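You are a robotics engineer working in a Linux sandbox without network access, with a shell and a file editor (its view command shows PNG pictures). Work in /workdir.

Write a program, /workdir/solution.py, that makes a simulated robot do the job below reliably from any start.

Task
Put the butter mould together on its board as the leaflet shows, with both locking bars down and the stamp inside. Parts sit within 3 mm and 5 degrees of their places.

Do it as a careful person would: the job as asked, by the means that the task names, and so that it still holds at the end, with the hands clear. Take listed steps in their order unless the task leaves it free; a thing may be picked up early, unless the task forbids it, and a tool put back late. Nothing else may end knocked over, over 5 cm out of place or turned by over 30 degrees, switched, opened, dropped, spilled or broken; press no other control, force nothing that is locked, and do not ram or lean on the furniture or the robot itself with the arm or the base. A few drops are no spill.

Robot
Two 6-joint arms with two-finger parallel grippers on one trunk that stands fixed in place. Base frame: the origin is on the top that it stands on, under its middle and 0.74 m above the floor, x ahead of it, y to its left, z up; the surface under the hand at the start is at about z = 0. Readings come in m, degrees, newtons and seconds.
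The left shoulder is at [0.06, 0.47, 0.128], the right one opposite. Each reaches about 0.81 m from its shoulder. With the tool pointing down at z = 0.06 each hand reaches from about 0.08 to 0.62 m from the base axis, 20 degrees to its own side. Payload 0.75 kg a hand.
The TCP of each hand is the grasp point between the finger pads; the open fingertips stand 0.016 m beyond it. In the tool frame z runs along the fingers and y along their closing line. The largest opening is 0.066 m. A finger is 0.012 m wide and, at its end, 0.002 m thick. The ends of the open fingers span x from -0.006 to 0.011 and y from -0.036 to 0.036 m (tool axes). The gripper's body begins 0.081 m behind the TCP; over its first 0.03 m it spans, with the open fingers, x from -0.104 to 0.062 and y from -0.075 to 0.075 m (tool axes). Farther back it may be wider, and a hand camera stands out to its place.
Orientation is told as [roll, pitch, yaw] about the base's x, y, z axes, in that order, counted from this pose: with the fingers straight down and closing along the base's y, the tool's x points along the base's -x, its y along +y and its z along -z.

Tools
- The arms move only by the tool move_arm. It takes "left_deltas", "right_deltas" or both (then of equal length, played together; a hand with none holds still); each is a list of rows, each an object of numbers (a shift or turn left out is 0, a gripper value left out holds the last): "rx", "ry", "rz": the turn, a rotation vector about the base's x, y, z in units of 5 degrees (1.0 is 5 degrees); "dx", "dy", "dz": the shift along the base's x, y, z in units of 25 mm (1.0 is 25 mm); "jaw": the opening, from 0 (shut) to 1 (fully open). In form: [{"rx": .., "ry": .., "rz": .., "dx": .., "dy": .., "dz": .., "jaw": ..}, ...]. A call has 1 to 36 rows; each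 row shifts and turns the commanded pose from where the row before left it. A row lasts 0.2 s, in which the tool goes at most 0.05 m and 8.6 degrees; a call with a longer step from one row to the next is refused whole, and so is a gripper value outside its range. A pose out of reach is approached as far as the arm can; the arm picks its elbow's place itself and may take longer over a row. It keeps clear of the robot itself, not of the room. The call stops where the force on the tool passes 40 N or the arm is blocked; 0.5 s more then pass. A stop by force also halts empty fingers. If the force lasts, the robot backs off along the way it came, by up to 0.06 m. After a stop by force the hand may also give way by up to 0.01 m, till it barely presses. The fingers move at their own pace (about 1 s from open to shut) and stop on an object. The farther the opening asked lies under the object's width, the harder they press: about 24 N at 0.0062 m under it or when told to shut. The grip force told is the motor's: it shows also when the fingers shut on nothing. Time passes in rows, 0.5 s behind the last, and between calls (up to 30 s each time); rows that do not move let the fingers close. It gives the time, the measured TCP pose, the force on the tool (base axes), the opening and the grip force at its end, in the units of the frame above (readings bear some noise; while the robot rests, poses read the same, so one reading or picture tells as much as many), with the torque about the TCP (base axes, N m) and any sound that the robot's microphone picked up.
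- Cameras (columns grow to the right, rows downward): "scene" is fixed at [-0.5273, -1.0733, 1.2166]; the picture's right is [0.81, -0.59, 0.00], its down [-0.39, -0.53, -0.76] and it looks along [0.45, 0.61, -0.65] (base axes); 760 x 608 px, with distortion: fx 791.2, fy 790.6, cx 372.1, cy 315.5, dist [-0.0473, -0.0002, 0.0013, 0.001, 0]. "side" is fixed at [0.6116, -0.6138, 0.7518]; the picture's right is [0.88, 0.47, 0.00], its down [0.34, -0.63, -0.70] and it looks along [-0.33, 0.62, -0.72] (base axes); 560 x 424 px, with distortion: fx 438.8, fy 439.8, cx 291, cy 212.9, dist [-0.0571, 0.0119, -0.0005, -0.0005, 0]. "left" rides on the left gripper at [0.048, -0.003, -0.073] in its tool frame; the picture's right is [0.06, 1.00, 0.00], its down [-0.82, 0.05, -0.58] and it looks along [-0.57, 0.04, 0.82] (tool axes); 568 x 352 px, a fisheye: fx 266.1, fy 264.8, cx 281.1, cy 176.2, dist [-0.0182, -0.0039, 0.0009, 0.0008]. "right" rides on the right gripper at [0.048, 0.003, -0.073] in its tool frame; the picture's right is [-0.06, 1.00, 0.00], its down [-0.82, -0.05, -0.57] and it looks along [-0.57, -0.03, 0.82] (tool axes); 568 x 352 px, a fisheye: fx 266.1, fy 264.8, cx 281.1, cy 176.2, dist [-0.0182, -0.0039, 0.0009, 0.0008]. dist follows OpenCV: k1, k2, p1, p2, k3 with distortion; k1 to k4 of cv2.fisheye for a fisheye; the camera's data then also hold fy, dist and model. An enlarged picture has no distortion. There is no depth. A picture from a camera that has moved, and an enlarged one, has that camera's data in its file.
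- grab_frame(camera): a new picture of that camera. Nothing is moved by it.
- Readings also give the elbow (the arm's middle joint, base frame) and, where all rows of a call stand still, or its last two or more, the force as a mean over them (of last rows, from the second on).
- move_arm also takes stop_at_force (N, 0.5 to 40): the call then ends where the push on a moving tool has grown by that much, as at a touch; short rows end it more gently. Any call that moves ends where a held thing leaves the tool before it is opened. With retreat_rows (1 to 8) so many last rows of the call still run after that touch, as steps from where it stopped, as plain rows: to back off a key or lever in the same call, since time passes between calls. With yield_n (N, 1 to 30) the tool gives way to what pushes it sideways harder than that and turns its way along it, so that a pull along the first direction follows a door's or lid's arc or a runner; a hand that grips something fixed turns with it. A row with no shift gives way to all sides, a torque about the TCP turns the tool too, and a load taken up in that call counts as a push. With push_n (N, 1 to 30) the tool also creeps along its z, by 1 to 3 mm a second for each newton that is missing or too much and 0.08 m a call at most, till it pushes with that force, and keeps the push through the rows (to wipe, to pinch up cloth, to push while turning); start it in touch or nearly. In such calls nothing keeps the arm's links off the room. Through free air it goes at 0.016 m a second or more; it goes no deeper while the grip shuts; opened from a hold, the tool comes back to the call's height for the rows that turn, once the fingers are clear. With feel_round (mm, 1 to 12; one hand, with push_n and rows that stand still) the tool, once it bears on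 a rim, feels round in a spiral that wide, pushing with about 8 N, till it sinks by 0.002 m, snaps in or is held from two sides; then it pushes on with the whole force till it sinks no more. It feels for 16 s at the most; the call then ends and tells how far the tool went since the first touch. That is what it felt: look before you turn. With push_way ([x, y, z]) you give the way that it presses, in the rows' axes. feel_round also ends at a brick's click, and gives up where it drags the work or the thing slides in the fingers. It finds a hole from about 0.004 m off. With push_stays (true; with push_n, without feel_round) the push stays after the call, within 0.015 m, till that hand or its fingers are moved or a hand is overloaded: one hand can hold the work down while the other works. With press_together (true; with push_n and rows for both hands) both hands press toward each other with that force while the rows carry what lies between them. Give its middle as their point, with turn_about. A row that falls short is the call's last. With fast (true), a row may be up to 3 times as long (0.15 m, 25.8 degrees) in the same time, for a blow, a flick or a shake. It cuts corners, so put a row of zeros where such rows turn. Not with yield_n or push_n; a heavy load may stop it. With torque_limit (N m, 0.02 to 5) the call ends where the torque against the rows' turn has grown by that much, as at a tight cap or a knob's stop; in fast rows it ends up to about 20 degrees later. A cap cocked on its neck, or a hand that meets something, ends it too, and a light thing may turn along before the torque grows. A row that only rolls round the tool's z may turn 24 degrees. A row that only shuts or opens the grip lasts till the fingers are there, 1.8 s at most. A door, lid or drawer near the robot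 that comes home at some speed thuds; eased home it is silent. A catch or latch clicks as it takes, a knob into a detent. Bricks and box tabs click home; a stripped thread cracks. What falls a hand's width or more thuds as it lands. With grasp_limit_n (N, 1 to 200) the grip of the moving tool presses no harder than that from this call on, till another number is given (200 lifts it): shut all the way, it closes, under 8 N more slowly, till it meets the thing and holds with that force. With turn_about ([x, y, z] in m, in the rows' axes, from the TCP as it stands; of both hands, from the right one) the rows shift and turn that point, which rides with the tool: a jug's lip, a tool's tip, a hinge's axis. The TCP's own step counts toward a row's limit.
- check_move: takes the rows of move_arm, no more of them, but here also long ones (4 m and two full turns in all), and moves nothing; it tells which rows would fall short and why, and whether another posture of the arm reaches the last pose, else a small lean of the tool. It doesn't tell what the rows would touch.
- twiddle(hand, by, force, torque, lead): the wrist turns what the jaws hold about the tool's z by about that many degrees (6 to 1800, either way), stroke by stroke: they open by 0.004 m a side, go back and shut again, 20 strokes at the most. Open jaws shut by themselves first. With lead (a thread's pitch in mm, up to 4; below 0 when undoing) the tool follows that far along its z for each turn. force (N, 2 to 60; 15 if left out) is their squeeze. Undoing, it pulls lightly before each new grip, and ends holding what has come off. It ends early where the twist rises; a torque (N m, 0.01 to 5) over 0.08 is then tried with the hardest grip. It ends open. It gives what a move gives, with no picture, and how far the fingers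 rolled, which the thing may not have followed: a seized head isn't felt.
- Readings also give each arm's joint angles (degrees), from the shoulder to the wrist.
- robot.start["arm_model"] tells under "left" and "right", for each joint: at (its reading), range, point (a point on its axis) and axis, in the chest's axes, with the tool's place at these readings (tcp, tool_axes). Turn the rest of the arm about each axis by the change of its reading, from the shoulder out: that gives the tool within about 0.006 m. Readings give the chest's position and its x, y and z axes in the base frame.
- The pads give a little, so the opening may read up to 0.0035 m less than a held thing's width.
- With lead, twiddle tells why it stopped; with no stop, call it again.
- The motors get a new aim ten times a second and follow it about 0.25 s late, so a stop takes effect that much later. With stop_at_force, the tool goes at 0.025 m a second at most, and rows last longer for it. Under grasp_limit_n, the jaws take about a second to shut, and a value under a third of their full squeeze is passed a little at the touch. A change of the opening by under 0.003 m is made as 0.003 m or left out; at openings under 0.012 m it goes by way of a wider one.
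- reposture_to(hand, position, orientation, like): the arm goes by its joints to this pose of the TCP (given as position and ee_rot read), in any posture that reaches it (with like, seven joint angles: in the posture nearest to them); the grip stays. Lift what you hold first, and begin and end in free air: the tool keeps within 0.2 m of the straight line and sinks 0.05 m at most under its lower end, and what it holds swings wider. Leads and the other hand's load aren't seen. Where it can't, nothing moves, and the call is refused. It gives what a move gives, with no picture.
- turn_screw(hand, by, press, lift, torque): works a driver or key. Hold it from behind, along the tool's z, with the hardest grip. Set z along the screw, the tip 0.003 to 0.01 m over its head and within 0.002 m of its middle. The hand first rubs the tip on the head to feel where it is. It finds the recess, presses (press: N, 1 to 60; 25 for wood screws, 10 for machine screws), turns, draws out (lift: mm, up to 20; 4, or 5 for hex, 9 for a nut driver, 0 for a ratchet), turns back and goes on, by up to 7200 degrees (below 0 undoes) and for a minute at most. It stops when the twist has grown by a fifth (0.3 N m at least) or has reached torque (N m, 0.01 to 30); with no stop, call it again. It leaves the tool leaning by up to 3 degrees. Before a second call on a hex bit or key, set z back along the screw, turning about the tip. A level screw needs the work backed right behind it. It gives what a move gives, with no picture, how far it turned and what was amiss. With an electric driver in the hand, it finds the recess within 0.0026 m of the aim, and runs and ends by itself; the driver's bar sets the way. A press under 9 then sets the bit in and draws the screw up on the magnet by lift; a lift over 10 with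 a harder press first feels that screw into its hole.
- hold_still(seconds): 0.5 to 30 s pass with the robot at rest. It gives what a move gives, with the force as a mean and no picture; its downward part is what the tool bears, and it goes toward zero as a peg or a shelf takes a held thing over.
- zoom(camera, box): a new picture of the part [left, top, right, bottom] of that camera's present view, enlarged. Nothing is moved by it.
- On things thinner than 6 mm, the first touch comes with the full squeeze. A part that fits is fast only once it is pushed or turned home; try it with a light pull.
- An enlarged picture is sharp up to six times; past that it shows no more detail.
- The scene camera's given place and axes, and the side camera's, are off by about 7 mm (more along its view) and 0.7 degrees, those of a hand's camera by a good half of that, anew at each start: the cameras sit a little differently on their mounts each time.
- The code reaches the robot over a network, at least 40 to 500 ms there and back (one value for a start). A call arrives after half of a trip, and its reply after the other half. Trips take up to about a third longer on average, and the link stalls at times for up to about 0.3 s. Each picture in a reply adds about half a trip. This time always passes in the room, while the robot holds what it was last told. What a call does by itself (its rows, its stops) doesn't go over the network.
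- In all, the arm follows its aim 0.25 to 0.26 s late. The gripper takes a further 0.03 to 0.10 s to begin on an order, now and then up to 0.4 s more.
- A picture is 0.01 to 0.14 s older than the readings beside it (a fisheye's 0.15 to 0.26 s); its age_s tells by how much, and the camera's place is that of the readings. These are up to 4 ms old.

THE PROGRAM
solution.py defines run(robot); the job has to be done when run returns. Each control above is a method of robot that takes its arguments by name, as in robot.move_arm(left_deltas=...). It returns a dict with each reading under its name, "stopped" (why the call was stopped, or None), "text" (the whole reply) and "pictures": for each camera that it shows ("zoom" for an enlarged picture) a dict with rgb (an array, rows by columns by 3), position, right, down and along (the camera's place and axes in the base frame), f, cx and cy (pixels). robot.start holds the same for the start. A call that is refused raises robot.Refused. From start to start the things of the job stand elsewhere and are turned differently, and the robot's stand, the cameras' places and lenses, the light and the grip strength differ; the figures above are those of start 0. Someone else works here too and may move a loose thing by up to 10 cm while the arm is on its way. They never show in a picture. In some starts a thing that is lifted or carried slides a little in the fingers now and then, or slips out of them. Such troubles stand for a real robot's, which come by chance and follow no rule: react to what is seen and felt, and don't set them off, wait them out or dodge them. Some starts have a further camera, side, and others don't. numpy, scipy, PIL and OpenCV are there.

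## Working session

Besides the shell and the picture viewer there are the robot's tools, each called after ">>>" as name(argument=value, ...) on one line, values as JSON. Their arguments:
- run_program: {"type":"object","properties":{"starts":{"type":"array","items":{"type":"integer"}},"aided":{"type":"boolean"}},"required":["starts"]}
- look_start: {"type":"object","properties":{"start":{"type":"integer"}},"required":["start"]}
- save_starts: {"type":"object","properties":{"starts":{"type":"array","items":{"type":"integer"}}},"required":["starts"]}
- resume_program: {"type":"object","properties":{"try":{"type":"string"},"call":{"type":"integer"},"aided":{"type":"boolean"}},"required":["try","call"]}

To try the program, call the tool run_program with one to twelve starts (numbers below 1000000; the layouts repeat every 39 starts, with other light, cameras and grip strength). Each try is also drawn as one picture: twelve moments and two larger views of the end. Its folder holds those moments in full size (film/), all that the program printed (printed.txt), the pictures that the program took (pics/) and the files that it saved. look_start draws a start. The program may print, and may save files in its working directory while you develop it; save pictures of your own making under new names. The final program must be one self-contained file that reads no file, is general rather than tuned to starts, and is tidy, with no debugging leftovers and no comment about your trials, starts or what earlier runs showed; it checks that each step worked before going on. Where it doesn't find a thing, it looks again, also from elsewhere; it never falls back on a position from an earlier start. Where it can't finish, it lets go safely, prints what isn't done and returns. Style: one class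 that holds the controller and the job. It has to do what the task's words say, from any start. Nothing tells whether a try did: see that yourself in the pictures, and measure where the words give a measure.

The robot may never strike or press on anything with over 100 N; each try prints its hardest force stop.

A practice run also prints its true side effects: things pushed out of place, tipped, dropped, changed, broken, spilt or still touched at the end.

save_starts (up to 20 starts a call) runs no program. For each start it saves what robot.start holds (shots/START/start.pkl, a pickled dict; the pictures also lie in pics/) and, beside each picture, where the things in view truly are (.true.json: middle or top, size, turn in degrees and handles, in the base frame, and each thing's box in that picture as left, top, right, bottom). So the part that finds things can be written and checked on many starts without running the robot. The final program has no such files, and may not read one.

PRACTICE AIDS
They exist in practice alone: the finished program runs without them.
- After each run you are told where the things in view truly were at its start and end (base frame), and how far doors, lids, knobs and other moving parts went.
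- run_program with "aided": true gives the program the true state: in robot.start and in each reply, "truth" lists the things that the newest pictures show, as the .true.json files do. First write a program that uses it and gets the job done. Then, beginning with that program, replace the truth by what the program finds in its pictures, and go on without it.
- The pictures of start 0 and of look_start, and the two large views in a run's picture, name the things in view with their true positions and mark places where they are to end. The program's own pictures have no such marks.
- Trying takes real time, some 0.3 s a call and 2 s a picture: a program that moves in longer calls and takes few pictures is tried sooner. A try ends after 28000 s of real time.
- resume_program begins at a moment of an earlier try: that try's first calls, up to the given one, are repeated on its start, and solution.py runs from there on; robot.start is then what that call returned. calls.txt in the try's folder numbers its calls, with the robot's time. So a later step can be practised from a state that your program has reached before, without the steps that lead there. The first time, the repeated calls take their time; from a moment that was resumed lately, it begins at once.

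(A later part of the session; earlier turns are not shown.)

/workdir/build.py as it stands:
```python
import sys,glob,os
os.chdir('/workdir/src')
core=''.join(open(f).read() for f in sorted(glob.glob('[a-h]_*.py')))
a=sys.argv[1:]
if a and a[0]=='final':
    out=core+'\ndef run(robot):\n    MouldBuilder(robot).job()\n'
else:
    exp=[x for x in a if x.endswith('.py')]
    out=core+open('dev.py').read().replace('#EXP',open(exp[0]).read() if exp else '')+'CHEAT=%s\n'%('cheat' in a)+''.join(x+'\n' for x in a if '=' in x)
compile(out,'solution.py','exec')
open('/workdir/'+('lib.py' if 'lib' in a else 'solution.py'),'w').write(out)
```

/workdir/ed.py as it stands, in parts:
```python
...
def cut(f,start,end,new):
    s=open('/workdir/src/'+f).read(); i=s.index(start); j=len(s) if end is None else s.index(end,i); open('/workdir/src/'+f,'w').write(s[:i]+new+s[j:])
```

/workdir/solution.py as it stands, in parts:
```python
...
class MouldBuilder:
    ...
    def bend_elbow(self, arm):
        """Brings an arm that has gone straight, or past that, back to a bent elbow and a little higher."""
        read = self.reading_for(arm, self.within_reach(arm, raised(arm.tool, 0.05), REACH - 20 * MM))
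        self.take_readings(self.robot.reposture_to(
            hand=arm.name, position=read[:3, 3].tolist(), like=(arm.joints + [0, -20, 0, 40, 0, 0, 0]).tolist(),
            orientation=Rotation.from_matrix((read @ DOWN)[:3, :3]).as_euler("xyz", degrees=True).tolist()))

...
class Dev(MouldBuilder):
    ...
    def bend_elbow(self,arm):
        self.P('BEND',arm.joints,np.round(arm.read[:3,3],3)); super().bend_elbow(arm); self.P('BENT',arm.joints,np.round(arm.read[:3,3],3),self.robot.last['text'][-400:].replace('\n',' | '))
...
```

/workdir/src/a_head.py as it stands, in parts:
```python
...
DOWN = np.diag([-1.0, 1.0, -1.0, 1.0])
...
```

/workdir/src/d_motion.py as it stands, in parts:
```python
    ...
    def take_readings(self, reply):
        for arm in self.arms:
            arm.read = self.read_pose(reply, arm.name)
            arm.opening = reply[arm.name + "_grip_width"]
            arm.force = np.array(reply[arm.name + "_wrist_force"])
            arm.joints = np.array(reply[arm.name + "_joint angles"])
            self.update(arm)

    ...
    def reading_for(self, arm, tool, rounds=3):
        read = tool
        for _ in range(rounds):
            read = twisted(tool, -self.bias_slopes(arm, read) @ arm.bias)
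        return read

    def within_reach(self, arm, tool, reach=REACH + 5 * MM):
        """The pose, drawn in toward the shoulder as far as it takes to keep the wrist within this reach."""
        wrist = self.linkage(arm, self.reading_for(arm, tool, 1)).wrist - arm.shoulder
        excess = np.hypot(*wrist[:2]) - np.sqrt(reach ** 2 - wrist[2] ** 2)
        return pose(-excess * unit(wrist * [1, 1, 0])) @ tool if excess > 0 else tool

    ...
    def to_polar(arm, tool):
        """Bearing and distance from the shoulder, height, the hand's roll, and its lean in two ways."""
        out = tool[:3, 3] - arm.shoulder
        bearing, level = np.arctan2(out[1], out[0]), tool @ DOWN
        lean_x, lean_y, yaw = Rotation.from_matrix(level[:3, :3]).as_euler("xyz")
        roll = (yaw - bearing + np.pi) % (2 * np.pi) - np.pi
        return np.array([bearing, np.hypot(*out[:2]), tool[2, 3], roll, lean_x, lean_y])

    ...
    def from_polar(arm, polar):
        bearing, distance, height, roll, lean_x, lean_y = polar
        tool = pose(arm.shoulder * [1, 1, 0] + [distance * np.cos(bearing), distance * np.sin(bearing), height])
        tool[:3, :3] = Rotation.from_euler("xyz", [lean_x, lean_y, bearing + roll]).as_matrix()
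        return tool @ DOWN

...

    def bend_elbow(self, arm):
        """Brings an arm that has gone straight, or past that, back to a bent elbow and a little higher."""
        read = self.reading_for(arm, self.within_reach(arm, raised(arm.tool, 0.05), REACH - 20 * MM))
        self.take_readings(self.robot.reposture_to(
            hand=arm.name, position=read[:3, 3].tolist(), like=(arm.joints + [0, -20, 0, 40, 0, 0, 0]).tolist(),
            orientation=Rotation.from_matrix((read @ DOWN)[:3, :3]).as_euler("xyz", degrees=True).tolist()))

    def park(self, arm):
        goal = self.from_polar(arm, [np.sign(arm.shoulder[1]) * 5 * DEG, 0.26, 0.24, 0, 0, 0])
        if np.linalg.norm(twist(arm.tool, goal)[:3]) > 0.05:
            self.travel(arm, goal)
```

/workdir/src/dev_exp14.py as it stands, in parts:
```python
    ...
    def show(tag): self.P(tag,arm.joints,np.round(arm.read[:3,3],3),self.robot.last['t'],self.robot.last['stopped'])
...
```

```bash
cd /workdir; cat runs/045_start373/out.txt; grep -E 'BEND|BENT' runs/040_start373/out.txt | cut -c1-130
```

```text
 497    2 start [ 51.6  54.3   0.   10.4  11.6  89.9 -32. ] [0.422 0.052 0.207] 773.800 None
 498    4 high to [ 0.317 -0.107  0.332] [ 56.1  26.7   0.   33.8  -4.3 119.1 -31.1] [ 0.322 -0.104  0.318] 775.500 None
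 498    4 END sim 775.500 robot wall 4.022
 497    2 BEND [ 51.6  54.3   0.   10.4  11.6  89.9 -32. ] [0.422 0.052 0.207]
 498    5 BENT [ 51.7  55.3   0.    2.1  11.8 103.6 -30.6] [0.398 0.022 0.227] 2] | right_position: [0.3981, 0.0224, 0.2266] | rig
 500   26 BEND [ 92.6  63.2   0.    6.8 -34.2  87.   35.8] [0.142 0.177 0.162]
 501   28 BENT [ 92.6  63.4   0.    6.7 -34.5  96.1  32.2] [0.144 0.147 0.15 ]  | right_position: [0.1443, 0.1473, 0.1501] | right
 514   75 BEND [86.9 56.3  0.   4.9 -3.4 84.3  7.9] [0.108 0.187 0.225]
 515   77 BENT [86.9 55.   0.   4.8 -3.1 94.8  7.1] [0.105 0.153 0.223] 0.432] | right_position: [0.1049, 0.1533, 0.2226] | right_
 527  131 BEND [ 49.2  60.9   0.    1.3  27.4  87.2 -37.1] [0.414 0.08  0.21 ]
 528  133 BENT [ 49.3  57.3   0.    2.1  27.7  96.1 -35.2] [0.391 0.056 0.231] n: [0.3909, 0.0555, 0.2308] | right_ee_rot: [5.8, -
 540  173 BEND [ 49.1  57.    0.    2.5  27.8  95.9 -35. ] [0.392 0.055 0.232]
 541  176 BENT [ 49.2  53.6   0.    2.1  28.3 105.1 -32.3] [0.368 0.027 0.258] : [0.368, 0.0268, 0.2579] | right_ee_rot: [9.5, -30
 553  224 BEND [ 80.6  63.2   0.    3.7  20.7  90.2 -38.5] [0.096 0.176 0.155]
 554  226 BENT [ 80.6  62.4   0.    3.6  21.3  98.8 -37.7] [0.09  0.148 0.156] ion: [0.0898, 0.148, 0.1562] | right_ee_rot: [6.1, 
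 566  258 BEND [ 89.9  61.2   0.    6.    4.1  82.8 -17. ] [0.047 0.198 0.164]
 567  260 BENT [ 89.9  61.1   0.    5.9   4.5  93.  -17. ] [0.046 0.166 0.151]  [0.0455, 0.1659, 0.1511] | right_ee_rot: [-1.9, -2
 579  298 BEND [ 84.3  58.9   0.    4.6   1.8  83.  -10.5] [0.12  0.194 0.2  ]
 580  300 BENT [ 84.3  57.6   0.    4.3   2.1  93.2 -10.7] [0.115 0.162 0.199] ion: [0.1153, 0.1615, 0.1988] | right_ee_rot: [-2.9
 592  349 BEND [ 84.3  56.4   0.    5.7   1.9  93.1 -10.8] [0.116 0.16  0.204]
 593  352 BENT [ 84.3  55.1   0.    4.3   2.  103.7 -10.9] [0.112 0.124 0.213] on: [0.1125, 0.1243, 0.2133] | right_ee_rot: [-1.5,
 593  352 BEND [ 84.3  55.1   0.    4.3   2.  103.7 -10.9] [0.112 0.124 0.213]
 594  353 BENT [ 84.3  52.8   0.    4.1   2.1 113.3 -11. ] [0.109 0.088 0.229] : [0.1089, 0.0881, 0.2286] | right_ee_rot: [-0.1, -
 596  361 BEND [  54.6   52.5    0.     1.2  -23.7  126.9 -152.5] [ 0.406 -0.095  0.252]
 597  363 BENT [  54.6   23.     0.    49.1  -20.3  112.2 -146.6] [ 0.366 -0.149  0.285] 3665, -0.1492, 0.285] | right_ee_rot: [17
```

```bash
cd /workdir; f=$(find . -name dev_exp14.py | head -1); python3 - "$f" <<'E'
import sys
f=sys.argv[1]; s=open(f).read()
if "name=='bend'" not in s:
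    s=s.replace("        if name=='here':","        if name=='bend': self.bend_elbow(arm); show(name)\n        if name=='here':")
    open(f,'w').write(s)
E
python3 build.py dev_exp14.py "RESUME=('039_start373',496)" "VARIANTS=['nolike','high','bend','bend','high']"; tail -2 solution.py
```

```text
RESUME=('039_start373',496)
VARIANTS=['nolike','high','bend','bend','high']
```

>>> resume_program(try="039_start373", call=496)

```text
start 373: the program ran to its end; ended at 782 s after 6 calls; force stops 0; side effects: mould bar1 is still touched; picture: runs/046_start373/film.png
truly, at the start (base frame, m): mould board middle [0.253, 0.001, 0.011], turned -109.0 degrees; grooved mould side middle [0.2, 0.245, 0.03], turned 35.0 degrees; mould end middle [0.143, -0.176, 0.026], turned -104.0 degrees; notched locking bar middle [0.412, -0.114, 0.014], turned -6.0 degrees; grooved mould side middle [0.339, 0.306, 0.03], turned 87.0 degrees; mould end middle [0.261, -0.177, 0.026], turned -95.0 degrees; notched locking bar middle [0.275, -0.349, 0.014], turned 122.0 degrees; butter stamp middle [0.451, 0.279, 0.042], turned -134.0 degrees; mould leaflet middle [0.613, -0.057, 0.133], turned -93.0 degrees
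truly, at the end (base frame, m): mould board middle [0.253, 0.002, 0.011], turned -109.0 degrees; grooved mould side middle [0.217, 0.014, 0.044], turned -108.0 degrees; mould end middle [0.235, -0.051, 0.048], turned -109.0 degrees; notched locking bar middle [0.226, -0.078, 0.07], turned -109.0 degrees; grooved mould side middle [0.289, -0.011, 0.044], turned 71.0 degrees; mould end middle [0.27, 0.055, 0.048], turned -109.0 degrees; notched locking bar middle [0.347, -0.068, 0.285], turned -1.0 degrees; butter stamp middle [0.451, 0.279, 0.042], turned -134.0 degrees; mould leaflet middle [0.613, -0.057, 0.133], turned -93.0 degrees
```

```bash
cd /workdir; sleep 1; cat runs/046_start373/out.txt | cut -c1-200
```

```text
 497    2 start [ 51.6  54.3   0.   10.4  11.6  89.9 -32. ] [0.422 0.052 0.207] 773.800 None
 498    4 nolike to [0.383 0.001 0.256] [ 51.7  55.5   0.    2.1  11.8 103.  -30.6] [0.4   0.024 0.224] 775.600 None
 499    6 high to [ 0.316 -0.106  0.332] [ 55.7  45.1   0.    2.   -2.2 126.8 -32.4] [ 0.345 -0.064  0.304] 777.500 None
 499    6 BEND [ 55.7  45.1   0.    2.   -2.2 126.8 -32.4] [ 0.345 -0.064  0.304]
 500    8 BENT [ 55.7  45.    0.    1.9  -2.2 126.8 -32.4] [ 0.344 -0.064  0.304] right_position: [0.3445, -0.0642, 0.3041] | right_ee_rot: [-4.7, -4.5, 86.9] | right_wrist_force: [0.2, 1.3, -1.1] | r
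 500    8 bend [ 55.7  45.    0.    1.9  -2.2 126.8 -32.4] [ 0.344 -0.064  0.304] 778.900 None
 500    8 BEND [ 55.7  45.    0.    1.9  -2.2 126.8 -32.4] [ 0.344 -0.064  0.304]
 501    9 BENT [ 55.7  45.    0.    1.9  -2.2 126.8 -32.4] [ 0.344 -0.064  0.304]  | right_position: [0.3444, -0.0644, 0.3044] | right_ee_rot: [-4.7, -4.5, 86.9] | right_wrist_force: [0.7, 0.0, -1.3] 
 501    9 bend [ 55.7  45.    0.    1.9  -2.2 126.8 -32.4] [ 0.344 -0.064  0.304] 780.000 None
 502   10 high to [ 0.32  -0.11   0.332] [ 55.7  45.    0.    1.9  -2.2 126.8 -32.5] [ 0.344 -0.064  0.305] 781.400 None
 502   10 END sim 781.400 robot wall 10.273
```

```bash
cd /workdir; python3 - <<'E'
from ed import *
cut('src/d_motion.py','    def bend_elbow','    def park','''    def bend_elbow(self, arm):
        """Takes an arm that has gone straight up and in by its joints, so that the elbow bends the right way again."""
        bearing, _, _, roll = self.to_polar(arm, arm.tool)[:4]
        read = self.reading_for(arm, self.within_reach(arm, self.from_polar(arm, [bearing, 0.6, 0.33, roll, 0, 0])))
        turn = Rotation.from_matrix((read @ DOWN)[:3, :3]).as_euler("xyz", degrees=True)
        reply = self.robot.reposture_to(hand=arm.name, position=read[:3, 3].tolist(), orientation=turn.tolist())
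        self.take_readings(reply)

''')
E
sed -n '/def bend_elbow/,/def park/p' src/d_motion.py; cat $(find . -name dev_exp13.py | head -1); cat ed.py; grep -n "BEND" -B2 -A4 src/dev.py
```

```text
    def bend_elbow(self, arm):
        """Brings an arm that has gone straight, or past that, back to a bent elbow and a little higher."""
        read = self.reading_for(arm, self.within_reach(arm, raised(arm.tool, 0.05), REACH - 20 * MM))
        self.take_readings(self.robot.reposture_to(
            hand=arm.name, position=read[:3, 3].tolist(), like=(arm.joints + [0, -20, 0, 40, 0, 0, 0]).tolist(),
            orientation=Rotation.from_matrix((read @ DOWN)[:3, :3]).as_euler("xyz", degrees=True).tolist()))

    def park(self, arm):
_plan=Dev.plan
def plan(self,kind):
    if self.robot.n==RESUME[1]:
        self.take_readings(self.robot.hold_still(seconds=0.5)); MouldBuilder.draw_back(self)
    return _plan(self,kind)
Dev.plan=plan
def sub(f,a,b):
    s=open('/workdir/src/'+f).read(); assert a in s,(f,a); open('/workdir/src/'+f,'w').write(s.replace(a,b))
def cut(f,start,end,new):
    s=open('/workdir/src/'+f).read(); i=s.index(start); j=len(s) if end is None else s.index(end,i); open('/workdir/src/'+f,'w').write(s[:i]+new+s[j:])
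91-        if abs(a-tilt_of(side.seat))>.01: self.P('LEAN',tilt_of(side.seat)/DEG,fmt(gap(self.board.T@self.own_seat(side),side.T)))
92-    def bend_elbow(self,arm):
93:        self.P('BEND',arm.joints,np.round(arm.read[:3,3],3)); super().bend_elbow(arm); self.P('BENT',arm.joints,np.round(arm.read[:3,3],3),self.robot.last['text'][-400:].replace('\n',' | '))
94-    def straighten(self,side):
95-        self.P('STRAIGHTEN'); super().straighten(side)
96-    def forget(self,part):
97-        self.P('FORGET',part.kind,np.round(part.T[:3,3],3)); super().forget(part)Traceback (most recent call last):
  File "<stdin>", line 2, in <module>
  File "/workdir/ed.py", line 4, in cut
    s=open('/workdir/src/'+f).read(); i=s.index(start); j=len(s) if end is None else s.index(end,i); open('/workdir/src/'+f,'w').write(s[:i]+new+s[j:])
      ~~~~^^^^^^^^^^^^^^^^^^^
FileNotFoundError: [Errno 2] No such file or directory: '/workdir/src/src/d_motion.py'
```

```bash
cd /workdir; python3 - <<'E'
from ed import *
cut('d_motion.py','    def bend_elbow','    def park','''    def bend_elbow(self, arm):
        """Takes an arm that has gone straight up and in by its joints, so that the elbow bends the right way again."""
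        bearing, _, _, roll = self.to_polar(arm, arm.tool)[:4]
        read = self.reading_for(arm, self.within_reach(arm, self.from_polar(arm, [bearing, 0.6, 0.33, roll, 0, 0])))
        turn = Rotation.from_matrix((read @ DOWN)[:3, :3]).as_euler("xyz", degrees=True)
        reply = self.robot.reposture_to(hand=arm.name, position=read[:3, 3].tolist(), orientation=turn.tolist())
        self.take_readings(reply)

''')
E
sed -n '/def bend_elbow/,/def park/p' src/d_motion.py; python3 build.py dev_exp13.py "RESUME=('039_start373',496)" "SETBACKS=14"; tail -3 solution.py
```

```text
    def bend_elbow(self, arm):
        """Takes an arm that has gone straight up and in by its joints, so that the elbow bends the right way again."""
        bearing, _, _, roll = self.to_polar(arm, arm.tool)[:4]
        read = self.reading_for(arm, self.within_reach(arm, self.from_polar(arm, [bearing, 0.6, 0.33, roll, 0, 0])))
        turn = Rotation.from_matrix((read @ DOWN)[:3, :3]).as_euler("xyz", degrees=True)
        reply = self.robot.reposture_to(hand=arm.name, position=read[:3, 3].tolist(), orientation=turn.tolist())
        self.take_readings(reply)

    def park(self, arm):
CHEAT=False
RESUME=('039_start373',496)
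SETBACKS=14
```

>>> resume_program(try="039_start373", call=496)

```text
start 373: the program ran to its end; ended at 979 s after 129 calls; force stops 0; side effects: none; picture: runs/047_start373/film.png
truly, at the start (base frame, m): mould board middle [0.253, 0.001, 0.011], turned -109.0 degrees; grooved mould side middle [0.2, 0.245, 0.03], turned 35.0 degrees; mould end middle [0.143, -0.176, 0.026], turned -104.0 degrees; notched locking bar middle [0.412, -0.114, 0.014], turned -6.0 degrees; grooved mould side middle [0.339, 0.306, 0.03], turned 87.0 degrees; mould end middle [0.261, -0.177, 0.026], turned -95.0 degrees; notched locking bar middle [0.275, -0.349, 0.014], turned 122.0 degrees; butter stamp middle [0.451, 0.279, 0.042], turned -134.0 degrees; mould leaflet middle [0.613, -0.057, 0.133], turned -93.0 degrees
truly, at the end (base frame, m): mould board middle [0.253, 0.002, 0.011], turned -109.0 degrees; grooved mould side middle [0.216, 0.014, 0.044], turned -109.0 degrees; mould end middle [0.234, -0.052, 0.048], turned -109.0 degrees; notched locking bar middle [0.226, -0.077, 0.07], turned -109.0 degrees; grooved mould side middle [0.288, -0.011, 0.044], turned 71.0 degrees; mould end middle [0.27, 0.055, 0.048], turned -109.0 degrees; notched locking bar middle [0.279, 0.081, 0.07], turned 71.0 degrees; butter stamp middle [0.252, 0.004, 0.064], turned -109.0 degrees
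The mould is put together.
```

```bash
cd /workdir; sleep 1; grep -v -E ' look| step' runs/047_start373/out.txt | cut -c1-200 | head -50
```

```text
 497    2 BEND [ 51.6  54.3   0.   10.4  11.6  89.9 -32. ] [0.422 0.052 0.207]
 498    4 BENT [ 56.1  29.8   0.   28.6  -4.3 120.9 -31.2] [ 0.326 -0.096  0.317] 2] | right_position: [0.3259, -0.0965, 0.3169] | right_ee_rot: [-3.6, 1.2, 85.0] | right_wrist_force: [2.9, 4.0, 2.9] 
 498   10 PLAN bar right lean 2>40 up [ 0.66 -0.01  0.75] [20.  0. 24.] from [ 0.327 -0.108] to [0.188 0.188 0.   ] RELAY
 517   62 SETDOWN [-0.008 -0.002  1.   ] low -0.8 [-1.2 -2.5  5.3]
 522   70 PLAN bar left lean 0>0 up [0. 0. 1.] [ 0.  0. 25.] from [0.19 0.19] to [0.279 0.083 0.056] 
 562  148 WORK bar True calls 17
 565  153 RELEASE [ -0.46  -0.70   0.33 | -0.38   0.13  -0.37] [-0.6  2.1 12. ] board [253.2   4.5]
 570  162 PLAN stamp left lean 0>0 up [-0. -0.  1.] [ 0.  0. 73.] from [0.45  0.281] to [0.253 0.004 0.022] 
 614  246 WORK stamp True calls 23
 617  251 RELEASE [  0.10   0.74  -0.55 |  0.28   0.18  -0.57] [-1.1  0.4 10.6] board [253.5   4.2]
 622  260 SAY The mould is put together.
 625  266 END sim 978.700 robot wall 247.227
```

```bash
cd /workdir; python3 build.py "RESUME=('039_start373',467)" "SETBACKS=14"; tail -3 solution.py; cat j2.py; cat st.sh
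```

```text
CHEAT=False
RESUME=('039_start373',467)
SETBACKS=14
import sys
from rp2 import *
for run in sys.argv[1:]:
    r=Replay(run,0,0); el=[]; short=[]
    for n,(_,k,a,rep) in r.rec.items():
        if k=='move_arm':
            for arm in('left','right'): el.append((rep[arm+'_joint angles'][3],n,arm[0]))
        m=re.search(r'\(row (\d+): ([^)]*)',rep.get('text',''))
        if m: short.append('%d%s:%s'%(n,k[0],re.sub(r'the arm is |short by |; another.*| degrees','',m[2])[:34]))
    el.sort()
    if el[0][0]<32 or short: print(run[-12:],el[:2],len([e for e in el if e[0]<28]),short[:7])
#!/bin/bash
# summary of the runs with a prefix
for d in runs/$1*; do echo "== $d $(grep -c 'WORK.*True' $d/out.txt) ok, $(grep -c 'WORK.*False' $d/out.txt) retries, $(grep -c RELAY $d/out.txt) relays; $(tail -1 $d/out.txt)"; grep "DROP\|DRAG\|LEAN\|STRAIGHTEN\|SAY\|Error\|WORK.*False" $d/out.txt | grep -v "put together"| cut -c1-170 | head -${2:-8}; done
```

>>> resume_program(try="039_start373", call=467)

```text
start 373: the program ran to its end; ended at 964 s after 158 calls; force stops 0; side effects: none; picture: runs/048_start373/film.png
truly, at the start (base frame, m): mould board middle [0.253, 0.001, 0.011], turned -109.0 degrees; grooved mould side middle [0.2, 0.245, 0.03], turned 35.0 degrees; mould end middle [0.143, -0.176, 0.026], turned -104.0 degrees; notched locking bar middle [0.412, -0.114, 0.014], turned -6.0 degrees; grooved mould side middle [0.339, 0.306, 0.03], turned 87.0 degrees; mould end middle [0.261, -0.177, 0.026], turned -95.0 degrees; notched locking bar middle [0.275, -0.349, 0.014], turned 122.0 degrees; butter stamp middle [0.451, 0.279, 0.042], turned -134.0 degrees; mould leaflet middle [0.613, -0.057, 0.133], turned -93.0 degrees
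truly, at the end (base frame, m): mould board middle [0.253, 0.002, 0.011], turned -109.0 degrees; grooved mould side middle [0.217, 0.014, 0.044], turned -109.0 degrees; mould end middle [0.234, -0.051, 0.048], turned -109.0 degrees; notched locking bar middle [0.226, -0.077, 0.07], turned -109.0 degrees; grooved mould side middle [0.289, -0.01, 0.044], turned 71.0 degrees; mould end middle [0.27, 0.055, 0.048], turned -109.0 degrees; notched locking bar middle [0.28, 0.081, 0.07], turned 71.0 degrees; butter stamp middle [0.253, 0.002, 0.064], turned -109.0 degrees
The mould is put together.
```

```bash
cd /workdir; sleep 1; grep -v -E ' look| step' runs/048_start373/out.txt | cut -c1-200 | head -50; python3 j2.py runs/048_start373
```

```text
 467    7 PLAN bar right lean 50>40 up [ 1. -0. -0.] [20.  0. 25.] from [ 0.447 -0.098] to [0.436 0.104 0.   ] RELAY
 506   79 SETDOWN [-0.008  0.004  1.   ] low -0.7 [-2.  -3.5  5.4]
 511   87 PLAN bar left lean 0>0 up [-0.  0.  1.] [ 0.  0. 25.] from [0.437 0.104] to [0.279 0.083 0.056] 
 552  164 WORK bar True calls 15
 555  169 RELEASE [  0.31   0.04   0.25 | -0.19   0.22  -0.36] [-2.1  2.9  7.3] board [253.4   4.6]
 560  178 PLAN stamp left lean 0>0 up [-0.  0.  1.] [ 0.  0. 73.] from [0.451 0.281] to [0.253 0.005 0.022] 
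 614  276 WORK stamp True calls 31
 617  281 RELEASE [ -0.24  -0.14  -0.53 |  0.23   0.08  -0.34] [0.5 0.6 9.1] board [253.7   4.6]
 622  290 SAY The mould is put together.
 625  297 END sim 964.100 robot wall 284.728
048_start373 [(21.6, 484, 'r'), (51.3, 623, 'l')] 1 []
```

```bash
cd /workdir; python3 build.py "SETBACKS=14"; tail -3 solution.py; cp -r src src_048
```

```text
    d.P('END sim',d.robot.last['t'],'robot wall',d.robot.wall)
CHEAT=False
SETBACKS=14
```

>>> run_program(starts=[374,379,382,389,390,395,396,397,400,401,406,412])

```text
start 374: the program ran to its end; ended at 563 s after 439 calls; force stops 0; side effects: none; picture: runs/049_start374/film.png
truly, at the start (base frame, m): mould board middle [0.237, -0.139, 0.011], turned 160.0 degrees; grooved mould side middle [0.155, 0.281, 0.03], turned -10.0 degrees; mould end middle [0.17, -0.315, 0.026], turned -73.0 degrees; notched locking bar middle [0.426, -0.464, 0.014], turned -37.0 degrees; grooved mould side middle [0.289, 0.098, 0.03], turned 67.0 degrees; mould end middle [0.303, -0.322, 0.026], turned -69.0 degrees; notched locking bar middle [0.469, -0.353, 0.014], turned -94.0 degrees; butter stamp middle [0.435, 0.192, 0.042], turned -122.0 degrees; mould leaflet middle [0.586, -0.112, 0.133], turned -87.0 degrees
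truly, at the end (base frame, m): mould board middle [0.236, -0.144, 0.011], turned 160.0 degrees; grooved mould side middle [0.249, -0.109, 0.044], turned 160.0 degrees; mould end middle [0.289, -0.164, 0.048], turned -20.0 degrees; notched locking bar middle [0.158, -0.117, 0.07], turned -20.0 degrees; grooved mould side middle [0.223, -0.18, 0.044], turned -20.0 degrees; mould end middle [0.183, -0.126, 0.048], turned -20.0 degrees; notched locking bar middle [0.314, -0.173, 0.07], turned 160.0 degrees; butter stamp middle [0.236, -0.145, 0.064], turned -20.0 degrees
Looking again: the end slipped out of the fingers.
The mould is put together.

start 379: the program ran to its end; ended at 691 s after 469 calls; force stops 0; side effects: none; picture: runs/049_start379/film.png
truly, at the start (base frame, m): mould board middle [0.23, 0.105, 0.011], turned -162.0 degrees; grooved mould side middle [0.26, 0.435, 0.03], turned 89.0 degrees; mould end middle [0.349, -0.047, 0.026], turned -63.0 degrees; notched locking bar middle [0.366, -0.2, 0.014], turned 148.0 degrees; grooved mould side middle [0.33, 0.42, 0.03], turned -97.0 degrees; mould end middle [0.246, -0.236, 0.026], turned -69.0 degrees; notched locking bar middle [0.418, -0.325, 0.014], turned -65.0 degrees; butter stamp middle [0.411, 0.311, 0.042], turned -91.0 degrees; mould leaflet middle [0.622, 0.108, 0.133], turned -87.0 degrees
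truly, at the end (base frame, m): mould board middle [0.226, 0.106, 0.011], turned -162.0 degrees; grooved mould side middle [0.213, 0.143, 0.044], turned -162.0 degrees; mould end middle [0.172, 0.089, 0.048], turned 18.0 degrees; notched locking bar middle [0.304, 0.133, 0.07], turned 18.0 degrees; grooved mould side middle [0.237, 0.07, 0.044], turned 18.0 degrees; mould end middle [0.278, 0.124, 0.048], turned 18.0 degrees; notched locking bar middle [0.146, 0.081, 0.07], turned 18.0 degrees; butter stamp middle [0.223, 0.107, 0.064], turned -162.0 degrees
The mould is put together.

start 382: the program ran to its end; ended at 748 s after 454 calls; force stops 0; side effects: none; picture: runs/049_start382/film.png
truly, at the start (base frame, m): mould board middle [0.31, 0.121, 0.011], turned -164.0 degrees; grooved mould side middle [0.07, 0.154, 0.03], turned 110.0 degrees; mould end middle [0.106, -0.057, 0.026], turned -92.0 degrees; notched locking bar middle [0.241, -0.255, 0.014], turned 99.0 degrees; grooved mould side middle [0.227, 0.366, 0.03], turned 104.0 degrees; mould end middle [0.194, -0.162, 0.026], turned -63.0 degrees; notched locking bar middle [0.291, -0.074, 0.014], turned -30.0 degrees; butter stamp middle [0.336, 0.415, 0.042], turned -98.0 degrees; mould leaflet middle [0.586, 0.094, 0.133], turned -89.0 degrees
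truly, at the end (base frame, m): mould board middle [0.308, 0.123, 0.011], turned -165.0 degrees; grooved mould side middle [0.298, 0.16, 0.044], turned -165.0 degrees; mould end middle [0.362, 0.138, 0.048], turned -165.0 degrees; notched locking bar middle [0.388, 0.145, 0.07], turned 15.0 degrees; grooved mould side middle [0.318, 0.086, 0.044], turned 15.0 degrees; mould end middle [0.254, 0.109, 0.048], turned -165.0 degrees; notched locking bar middle [0.228, 0.102, 0.07], turned 15.0 degrees; butter stamp middle [0.308, 0.124, 0.064], turned -165.0 degrees
The mould is put together.

start 389: the program ran to its end; ended at 577 s after 460 calls; force stops 0; side effects: none; picture: runs/049_start389/film.png
truly, at the start (base frame, m): mould board middle [0.329, 0.04, 0.011], turned 88.0 degrees; grooved mould side middle [0.051, 0.199, 0.03], turned 108.0 degrees; mould end middle [0.189, -0.115, 0.026], turned -89.0 degrees; notched locking bar middle [0.368, -0.315, 0.014], turned 40.0 degrees; grooved mould side middle [0.204, 0.323, 0.03], turned 70.0 degrees; mould end middle [0.211, -0.243, 0.026], turned -91.0 degrees; notched locking bar middle [0.121, -0.103, 0.014], turned -172.0 degrees; butter stamp middle [0.368, 0.334, 0.042], turned 50.0 degrees; mould leaflet middle [0.562, -0.085, 0.133], turned -97.0 degrees
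truly, at the end (base frame, m): mould board middle [0.329, 0.042, 0.011], turned 88.0 degrees; grooved mould side middle [0.366, 0.041, 0.044], turned 88.0 degrees; mould end middle [0.33, 0.099, 0.048], turned 88.0 degrees; notched locking bar middle [0.331, 0.126, 0.07], turned -92.0 degrees; grooved mould side middle [0.29, 0.044, 0.044], turned -92.0 degrees; mould end middle [0.326, -0.014, 0.048], turned -92.0 degrees; notched locking bar middle [0.326, -0.041, 0.07], turned 88.0 degrees; butter stamp middle [0.328, 0.045, 0.064], turned 88.0 degrees
The mould is put together.

start 390: the program ran to its end; ended at 519 s after 441 calls; force stops 0; side effects: none; picture: runs/049_start390/film.png
truly, at the start (base frame, m): mould board middle [0.281, 0.003, 0.011], turned -81.0 degrees; grooved mould side middle [0.234, 0.324, 0.03], turned 56.0 degrees; mould end middle [0.151, -0.191, 0.026], turned -87.0 degrees; notched locking bar middle [0.222, -0.381, 0.014], turned 51.0 degrees; grooved mould side middle [0.34, 0.3, 0.03], turned 87.0 degrees; mould end middle [0.284, -0.203, 0.026], turned -119.0 degrees; notched locking bar middle [0.402, -0.209, 0.014], turned -163.0 degrees; butter stamp middle [0.501, 0.357, 0.042], turned 171.0 degrees; mould leaflet middle [0.602, 0.041, 0.133], turned -85.0 degrees
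truly, at the end (base frame, m): mould board middle [0.281, 0.002, 0.011], turned -82.0 degrees; grooved mould side middle [0.243, -0.003, 0.044], turned -82.0 degrees; mould end middle [0.289, -0.053, 0.048], turned -82.0 degrees; notched locking bar middle [0.293, -0.079, 0.07], turned 98.0 degrees; grooved mould side middle [0.318, 0.008, 0.044], turned 98.0 degrees; mould end middle [0.272, 0.058, 0.048], turned 98.0 degrees; notched locking bar middle [0.268, 0.085, 0.07], turned -82.0 degrees; butter stamp middle [0.28, 0.003, 0.064], turned 98.0 degrees
Looking again: the bar slipped out of the fingers.
The mould is put together.

start 395: the program ran to its end; ended at 820 s after 610 calls; force stops 0; side effects: none; picture: runs/049_start395/film.png
truly, at the start (base frame, m): mould board middle [0.38, -0.011, 0.011], turned 58.0 degrees; grooved mould side middle [0.163, -0.029, 0.03], turned -67.0 degrees; mould end middle [0.134, -0.189, 0.026], turned -90.0 degrees; notched locking bar middle [0.469, -0.242, 0.014], turned -152.0 degrees; grooved mould side middle [0.383, 0.379, 0.03], turned 15.0 degrees; mould end middle [0.36, -0.257, 0.026], turned -96.0 degrees; notched locking bar middle [0.319, -0.366, 0.014], turned -88.0 degrees; butter stamp middle [0.346, 0.216, 0.042], turned 74.0 degrees; mould leaflet middle [0.619, 0.024, 0.133], turned -90.0 degrees
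truly, at the end (base frame, m): mould board middle [0.379, -0.012, 0.011], turned 58.0 degrees; grooved mould side middle [0.411, -0.032, 0.044], turned 58.0 degrees; mould end middle [0.409, 0.036, 0.048], turned -122.0 degrees; notched locking bar middle [0.424, 0.059, 0.07], turned 58.0 degrees; grooved mould side middle [0.347, 0.008, 0.044], turned -122.0 degrees; mould end middle [0.348, -0.059, 0.048], turned -122.0 degrees; notched locking bar middle [0.334, -0.082, 0.07], turned -122.0 degrees; butter stamp middle [0.379, -0.012, 0.064], turned 57.0 degrees
Looking again: the bar slipped out of the fingers.
Looking again: the bar slipped out of the fingers.
Looking again: the bar slipped out of the fingers.
The mould is put together.

start 396: the program ran to its end; ended at 641 s after 542 calls; force stops 0; side effects: none; picture: runs/049_start396/film.png
truly, at the start (base frame, m): mould board middle [0.182, 0.068, 0.011], turned -70.0 degrees; grooved mould side middle [0.427, 0.003, 0.03], turned -60.0 degrees; mould end middle [0.165, -0.199, 0.026], turned -121.0 degrees; notched locking bar middle [0.251, -0.38, 0.014], turned 117.0 degrees; grooved mould side middle [0.131, 0.284, 0.03], turned 7.0 degrees; mould end middle [0.256, -0.218, 0.026], turned -63.0 degrees; notched locking bar middle [0.33, -0.232, 0.014], turned -169.0 degrees; butter stamp middle [0.388, 0.257, 0.042], turned -135.0 degrees; mould leaflet middle [0.613, 0.035, 0.133], turned -94.0 degrees
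truly, at the end (base frame, m): mould board middle [0.181, 0.07, 0.011], turned -70.0 degrees; grooved mould side middle [0.216, 0.083, 0.044], turned 110.0 degrees; mould end middle [0.162, 0.123, 0.048], turned 110.0 degrees; notched locking bar middle [0.209, -0.009, 0.07], turned 110.0 degrees; grooved mould side middle [0.145, 0.057, 0.044], turned -70.0 degrees; mould end middle [0.2, 0.017, 0.048], turned -70.0 degrees; notched locking bar middle [0.152, 0.148, 0.07], turned 110.0 degrees; butter stamp middle [0.179, 0.071, 0.064], turned 109.0 degrees
Looking again: the side slipped out of the fingers.
Looking again: the end slipped out of the fingers.
Looking again: the bar is not where it was.
The mould is put together.

start 397: the program ran to its end; ended at 606 s after 478 calls; force stops 0; side effects: none; picture: runs/049_start397/film.png
truly, at the start (base frame, m): mould board middle [0.162, 0.08, 0.011], turned -89.0 degrees; grooved mould side middle [-0.127, 0.076, 0.03], turned 54.0 degrees; mould end middle [0.045, -0.119, 0.026], turned -65.0 degrees; notched locking bar middle [0.225, -0.379, 0.014], turned 25.0 degrees; grooved mould side middle [0.279, 0.2, 0.03], turned -83.0 degrees; mould end middle [-0.044, -0.269, 0.026], turned -77.0 degrees; notched locking bar middle [0.193, -0.148, 0.014], turned 16.0 degrees; butter stamp middle [0.009, 0.218, 0.042], turned -102.0 degrees; mould leaflet middle [0.439, -0.018, 0.133], turned -89.0 degrees
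truly, at the end (base frame, m): mould board middle [0.161, 0.083, 0.011], turned -89.0 degrees; grooved mould side middle [0.199, 0.084, 0.044], turned 91.0 degrees; mould end middle [0.159, 0.139, 0.048], turned 91.0 degrees; notched locking bar middle [0.159, 0.167, 0.07], turned 91.0 degrees; grooved mould side middle [0.123, 0.083, 0.044], turned -89.0 degrees; mould end middle [0.162, 0.027, 0.048], turned 91.0 degrees; notched locking bar middle [0.163, 0.0, 0.07], turned -89.0 degrees; butter stamp middle [0.16, 0.083, 0.064], turned -89.0 degrees
Looking again: the bar is not where it was.
The mould is put together.

start 400: the program ran to its end; ended at 639 s after 512 calls; force stops 0; side effects: none; picture: runs/049_start400/film.png
truly, at the start (base frame, m): mould board middle [0.361, -0.025, 0.011], turned 84.0 degrees; grooved mould side middle [0.117, 0.227, 0.03], turned -132.0 degrees; mould end middle [0.203, -0.143, 0.026], turned -98.0 degrees; notched locking bar middle [0.144, 0.017, 0.014], turned 162.0 degrees; grooved mould side middle [0.281, 0.26, 0.03], turned 71.0 degrees; mould end middle [0.268, -0.252, 0.026], turned -79.0 degrees; notched locking bar middle [0.442, -0.27, 0.014], turned -85.0 degrees; butter stamp middle [0.479, 0.33, 0.042], turned -66.0 degrees; mould leaflet middle [0.564, 0.0, 0.133], turned -87.0 degrees
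truly, at the end (base frame, m): mould board middle [0.362, -0.024, 0.011], turned 83.0 degrees; grooved mould side middle [0.324, -0.02, 0.044], turned -97.0 degrees; mould end middle [0.368, 0.032, 0.048], turned 83.0 degrees; notched locking bar middle [0.372, 0.058, 0.07], turned -97.0 degrees; grooved mould side middle [0.4, -0.029, 0.044], turned 83.0 degrees; mould end middle [0.356, -0.08, 0.048], turned -96.0 degrees; notched locking bar middle [0.353, -0.106, 0.07], turned -97.0 degrees; butter stamp middle [0.363, -0.025, 0.064], turned -96.0 degrees
Looking again: the board is not where it was.
Looking again: the board is not where it was.
Looking again: the bar is not where it was.
Looking again: the stamp slipped out of the fingers.
The mould is put together.

start 401: the program ran to its end; ended at 1253 s after 945 calls; force stops 0; side effects: none; picture: runs/049_start401/film.png
truly, at the start (base frame, m): mould board middle [0.293, 0.047, 0.011], turned -86.0 degrees; grooved mould side middle [0.37, 0.433, 0.03], turned 13.0 degrees; mould end middle [0.163, -0.197, 0.026], turned -84.0 degrees; notched locking bar middle [0.411, -0.082, 0.014], turned 14.0 degrees; grooved mould side middle [0.442, 0.164, 0.03], turned 67.0 degrees; mould end middle [0.286, -0.169, 0.026], turned -89.0 degrees; notched locking bar middle [0.337, -0.256, 0.014], turned 7.0 degrees; butter stamp middle [0.089, 0.285, 0.042], turned 102.0 degrees; mould leaflet middle [0.622, -0.013, 0.133], turned -89.0 degrees
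truly, at the end (base frame, m): mould board middle [0.287, 0.063, 0.011], turned -85.0 degrees; grooved mould side middle [0.249, 0.06, 0.044], turned -86.0 degrees; mould end middle [0.282, 0.119, 0.048], turned -86.0 degrees; notched locking bar middle [0.293, -0.019, 0.07], turned -86.0 degrees; grooved mould side middle [0.324, 0.066, 0.044], turned 95.0 degrees; mould end middle [0.29, 0.007, 0.048], turned -85.0 degrees; notched locking bar middle [0.28, 0.146, 0.07], turned 94.0 degrees; butter stamp middle [0.286, 0.064, 0.064], turned 94.0 degrees
Looking again: the end slipped out of the fingers.
Looking again: the bar slipped out of the fingers.
Looking again: the bar slipped out of the fingers.
Looking again: the bar is not where it was.
Looking again: the bar did not go into its place.
The mould is put together.

start 406: the program ran to its end; ended at 664 s after 501 calls; force stops 0; side effects: none; picture: runs/049_start406/film.png
truly, at the start (base frame, m): mould board middle [0.435, 0.142, 0.011], turned -91.0 degrees; grooved mould side middle [0.222, 0.39, 0.03], turned 88.0 degrees; mould end middle [0.223, -0.157, 0.026], turned -112.0 degrees; notched locking bar middle [0.27, -0.012, 0.014], turned 127.0 degrees; grooved mould side middle [0.148, 0.071, 0.03], turned -77.0 degrees; mould end middle [0.358, -0.208, 0.026], turned -78.0 degrees; notched locking bar middle [0.38, -0.332, 0.014], turned -78.0 degrees; butter stamp middle [0.333, 0.377, 0.042], turned 78.0 degrees; mould leaflet middle [0.63, -0.009, 0.133], turned -91.0 degrees
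truly, at the end (base frame, m): mould board middle [0.435, 0.143, 0.011], turned -91.0 degrees; grooved mould side middle [0.473, 0.142, 0.044], turned 89.0 degrees; mould end middle [0.434, 0.087, 0.048], turned 88.0 degrees; notched locking bar middle [0.437, 0.225, 0.07], turned -91.0 degrees; grooved mould side middle [0.398, 0.144, 0.044], turned -91.0 degrees; mould end middle [0.437, 0.199, 0.048], turned -91.0 degrees; notched locking bar middle [0.433, 0.059, 0.07], turned -91.0 degrees; butter stamp middle [0.436, 0.143, 0.064], turned 89.0 degrees
The mould is put together.

start 412: the program ran to its end; ended at 523 s after 475 calls; force stops 0; side effects: none; picture: runs/049_start412/film.png
truly, at the start (base frame, m): mould board middle [0.253, 0.001, 0.011], turned -109.0 degrees; grooved mould side middle [0.2, 0.245, 0.03], turned 35.0 degrees; mould end middle [0.143, -0.176, 0.026], turned -104.0 degrees; notched locking bar middle [0.412, -0.114, 0.014], turned -6.0 degrees; grooved mould side middle [0.339, 0.306, 0.03], turned 87.0 degrees; mould end middle [0.261, -0.177, 0.026], turned -95.0 degrees; notched locking bar middle [0.275, -0.349, 0.014], turned 122.0 degrees; butter stamp middle [0.451, 0.279, 0.042], turned -134.0 degrees; mould leaflet middle [0.613, -0.057, 0.133], turned -93.0 degrees
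truly, at the end (base frame, m): mould board middle [0.253, 0.004, 0.011], turned -108.0 degrees; grooved mould side middle [0.216, 0.017, 0.044], turned -108.0 degrees; mould end middle [0.234, -0.048, 0.048], turned -108.0 degrees; notched locking bar middle [0.279, 0.084, 0.07], turned 72.0 degrees; grooved mould side middle [0.289, -0.007, 0.044], turned 72.0 degrees; mould end middle [0.27, 0.058, 0.048], turned -108.0 degrees; notched locking bar middle [0.227, -0.074, 0.07], turned 72.0 degrees; butter stamp middle [0.253, 0.005, 0.064], turned -108.0 degrees
Looking again: the side slipped out of the fingers.
The mould is put together.
```

```bash
cd /workdir; ./st.sh 049; python3 j2.py runs/049_start*; cat sp.py | head -30
```

```text
== runs/049_start374 7 ok, 0 retries, 1 relays;  439  758 END sim 562.500 robot wall 679.987
 132  267 SAY Looking again: the end slipped out of the fingers.
== runs/049_start379 7 ok, 0 retries, 2 relays;  469  878 END sim 691.000 robot wall 812.192
== runs/049_start382 7 ok, 0 retries, 2 relays;  454  943 END sim 748.000 robot wall 874.915
== runs/049_start389 7 ok, 0 retries, 2 relays;  460  801 END sim 576.700 robot wall 677.685
== runs/049_start390 7 ok, 0 retries, 1 relays;  441  732 END sim 519.300 robot wall 647.917
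 234  424 SAY Looking again: the bar slipped out of the fingers.
== runs/049_start395 7 ok, 0 retries, 4 relays;  610 1160 END sim 819.400 robot wall 967.370
 331  573 SAY Looking again: the bar slipped out of the fingers.
 345  624 PLAN bar left lean 0>0 up [-0. -0.  1.] [-0. -0. 44.] from [0.302 0.017] to [ 0.258  0.058 -0.   ] DRAG
 377  698 SAY Looking again: the bar slipped out of the fingers.
 483  917 SAY Looking again: the bar slipped out of the fingers.
== runs/049_start396 7 ok, 0 retries, 3 relays;  542  918 END sim 641.100 robot wall 802.818
  28   97 SAY Looking again: the side slipped out of the fingers.
 172  322 SAY Looking again: the end slipped out of the fingers.
 343  575 SAY Looking again: the bar is not where it was.
== runs/049_start397 7 ok, 0 retries, 2 relays;  478  839 END sim 606.200 robot wall 753.482
 270  480 SAY Looking again: the bar is not where it was.
== runs/049_start400 7 ok, 0 retries, 1 relays;  512  976 END sim 639.000 robot wall 818.460
  77  161 SAY Looking again: the board is not where it was.
  96  207 SAY Looking again: the board is not where it was.
 365  691 SAY Looking again: the bar is not where it was.
 442  856 SAY Looking again: the stamp slipped out of the fingers.
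== runs/049_start401 7 ok, 5 retries, 8 relays;  945 1760 END sim 1253.000 robot wall 1549.632
 170  314 SAY Looking again: the end slipped out of the fingers.
 383  670 SAY Looking again: the bar slipped out of the fingers.
 444  766 SAY Looking again: the bar slipped out of the fingers.
 516  936 SAY Looking again: the bar is not where it was.
 630 1235 WORK bar False calls 48
 672 1306 WORK bar False calls 34
 718 1369 WORK bar False calls 38
 754 1430 WORK bar False calls 27
== runs/049_start406 7 ok, 0 retries, 3 relays;  501  885 END sim 664.200 robot wall 794.494
== runs/049_start412 7 ok, 0 retries, 2 relays;  475  755 END sim 522.800 robot wall 673.343
  76  160 SAY Looking again: the side slipped out of the fingers.
049_start374 [(31.9, 77, 'l'), (39.5, 17, 'r')] 0 []
049_start390 [(27.1, 178, 'r'), (37.0, 181, 'r')] 1 ['175c:stretched; 0.007 m and 0.0; no cle']
049_start400 [(20.9, 78, 'l'), (26.5, 97, 'l')] 2 []
049_start401 [(24.0, 830, 'l'), (36.4, 472, 'l')] 1 []
import sys
from rp2 import *
for run in sys.argv[1:]:
    name=os.path.basename(run)
    lines=[l for l in open('/workdir/runs/'+name+'/out.txt') if ' PLAN stamp' in l]
    n=int(lines[-1].split()[0])
    try:
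        d=load(name,n); keep=[]
        old=d.look
        def look(*a,**k):
            e=old(*a,**k); keep[:]=[a[0],e]; return e
        d.look=look
        d.move_part('stamp')
    except BaseException as e:
        print(name,'fail',repr(e)[:80]); continue
    arm,edges=keep; views=list({id(e.view):e.view for e in edges}.values())
    st=d.seated('stamp')[0]; seat=d.own_seat(st)
    ties=[(arm.eye,None,arm.eye.T,spread(1,.3))]+[d.tie(p) for p in d.parts if p is not st]+[(st,d.board,seat,spread((5,5,.05),(.05,.05,2)))]
    e=d.adjust(views,d.parts,ties,(7,5,4,3,2,2,2,2))
    g=gap(d.board.T@seat,st.T)
    B=inv(d.board.T)@st.T
    print(name,'in board %.2f %.2f'%tuple(B[:2,3]/MM),'norm %.2f'%(np.hypot(*g[:2])/MM),'base %.1f %.1f'%tuple((st.T-d.board.T)[:2,3]/MM),'sup %.2f'%d.support(e,st),
      ' '.join('%s %.1f %.1f'%(p.kind[:2],*((inv(d.board.T)@p.T-d.own_seat(p))[:2,3]/MM)) for p in d.parts if p.kind in('side','end')),flush=True)
```

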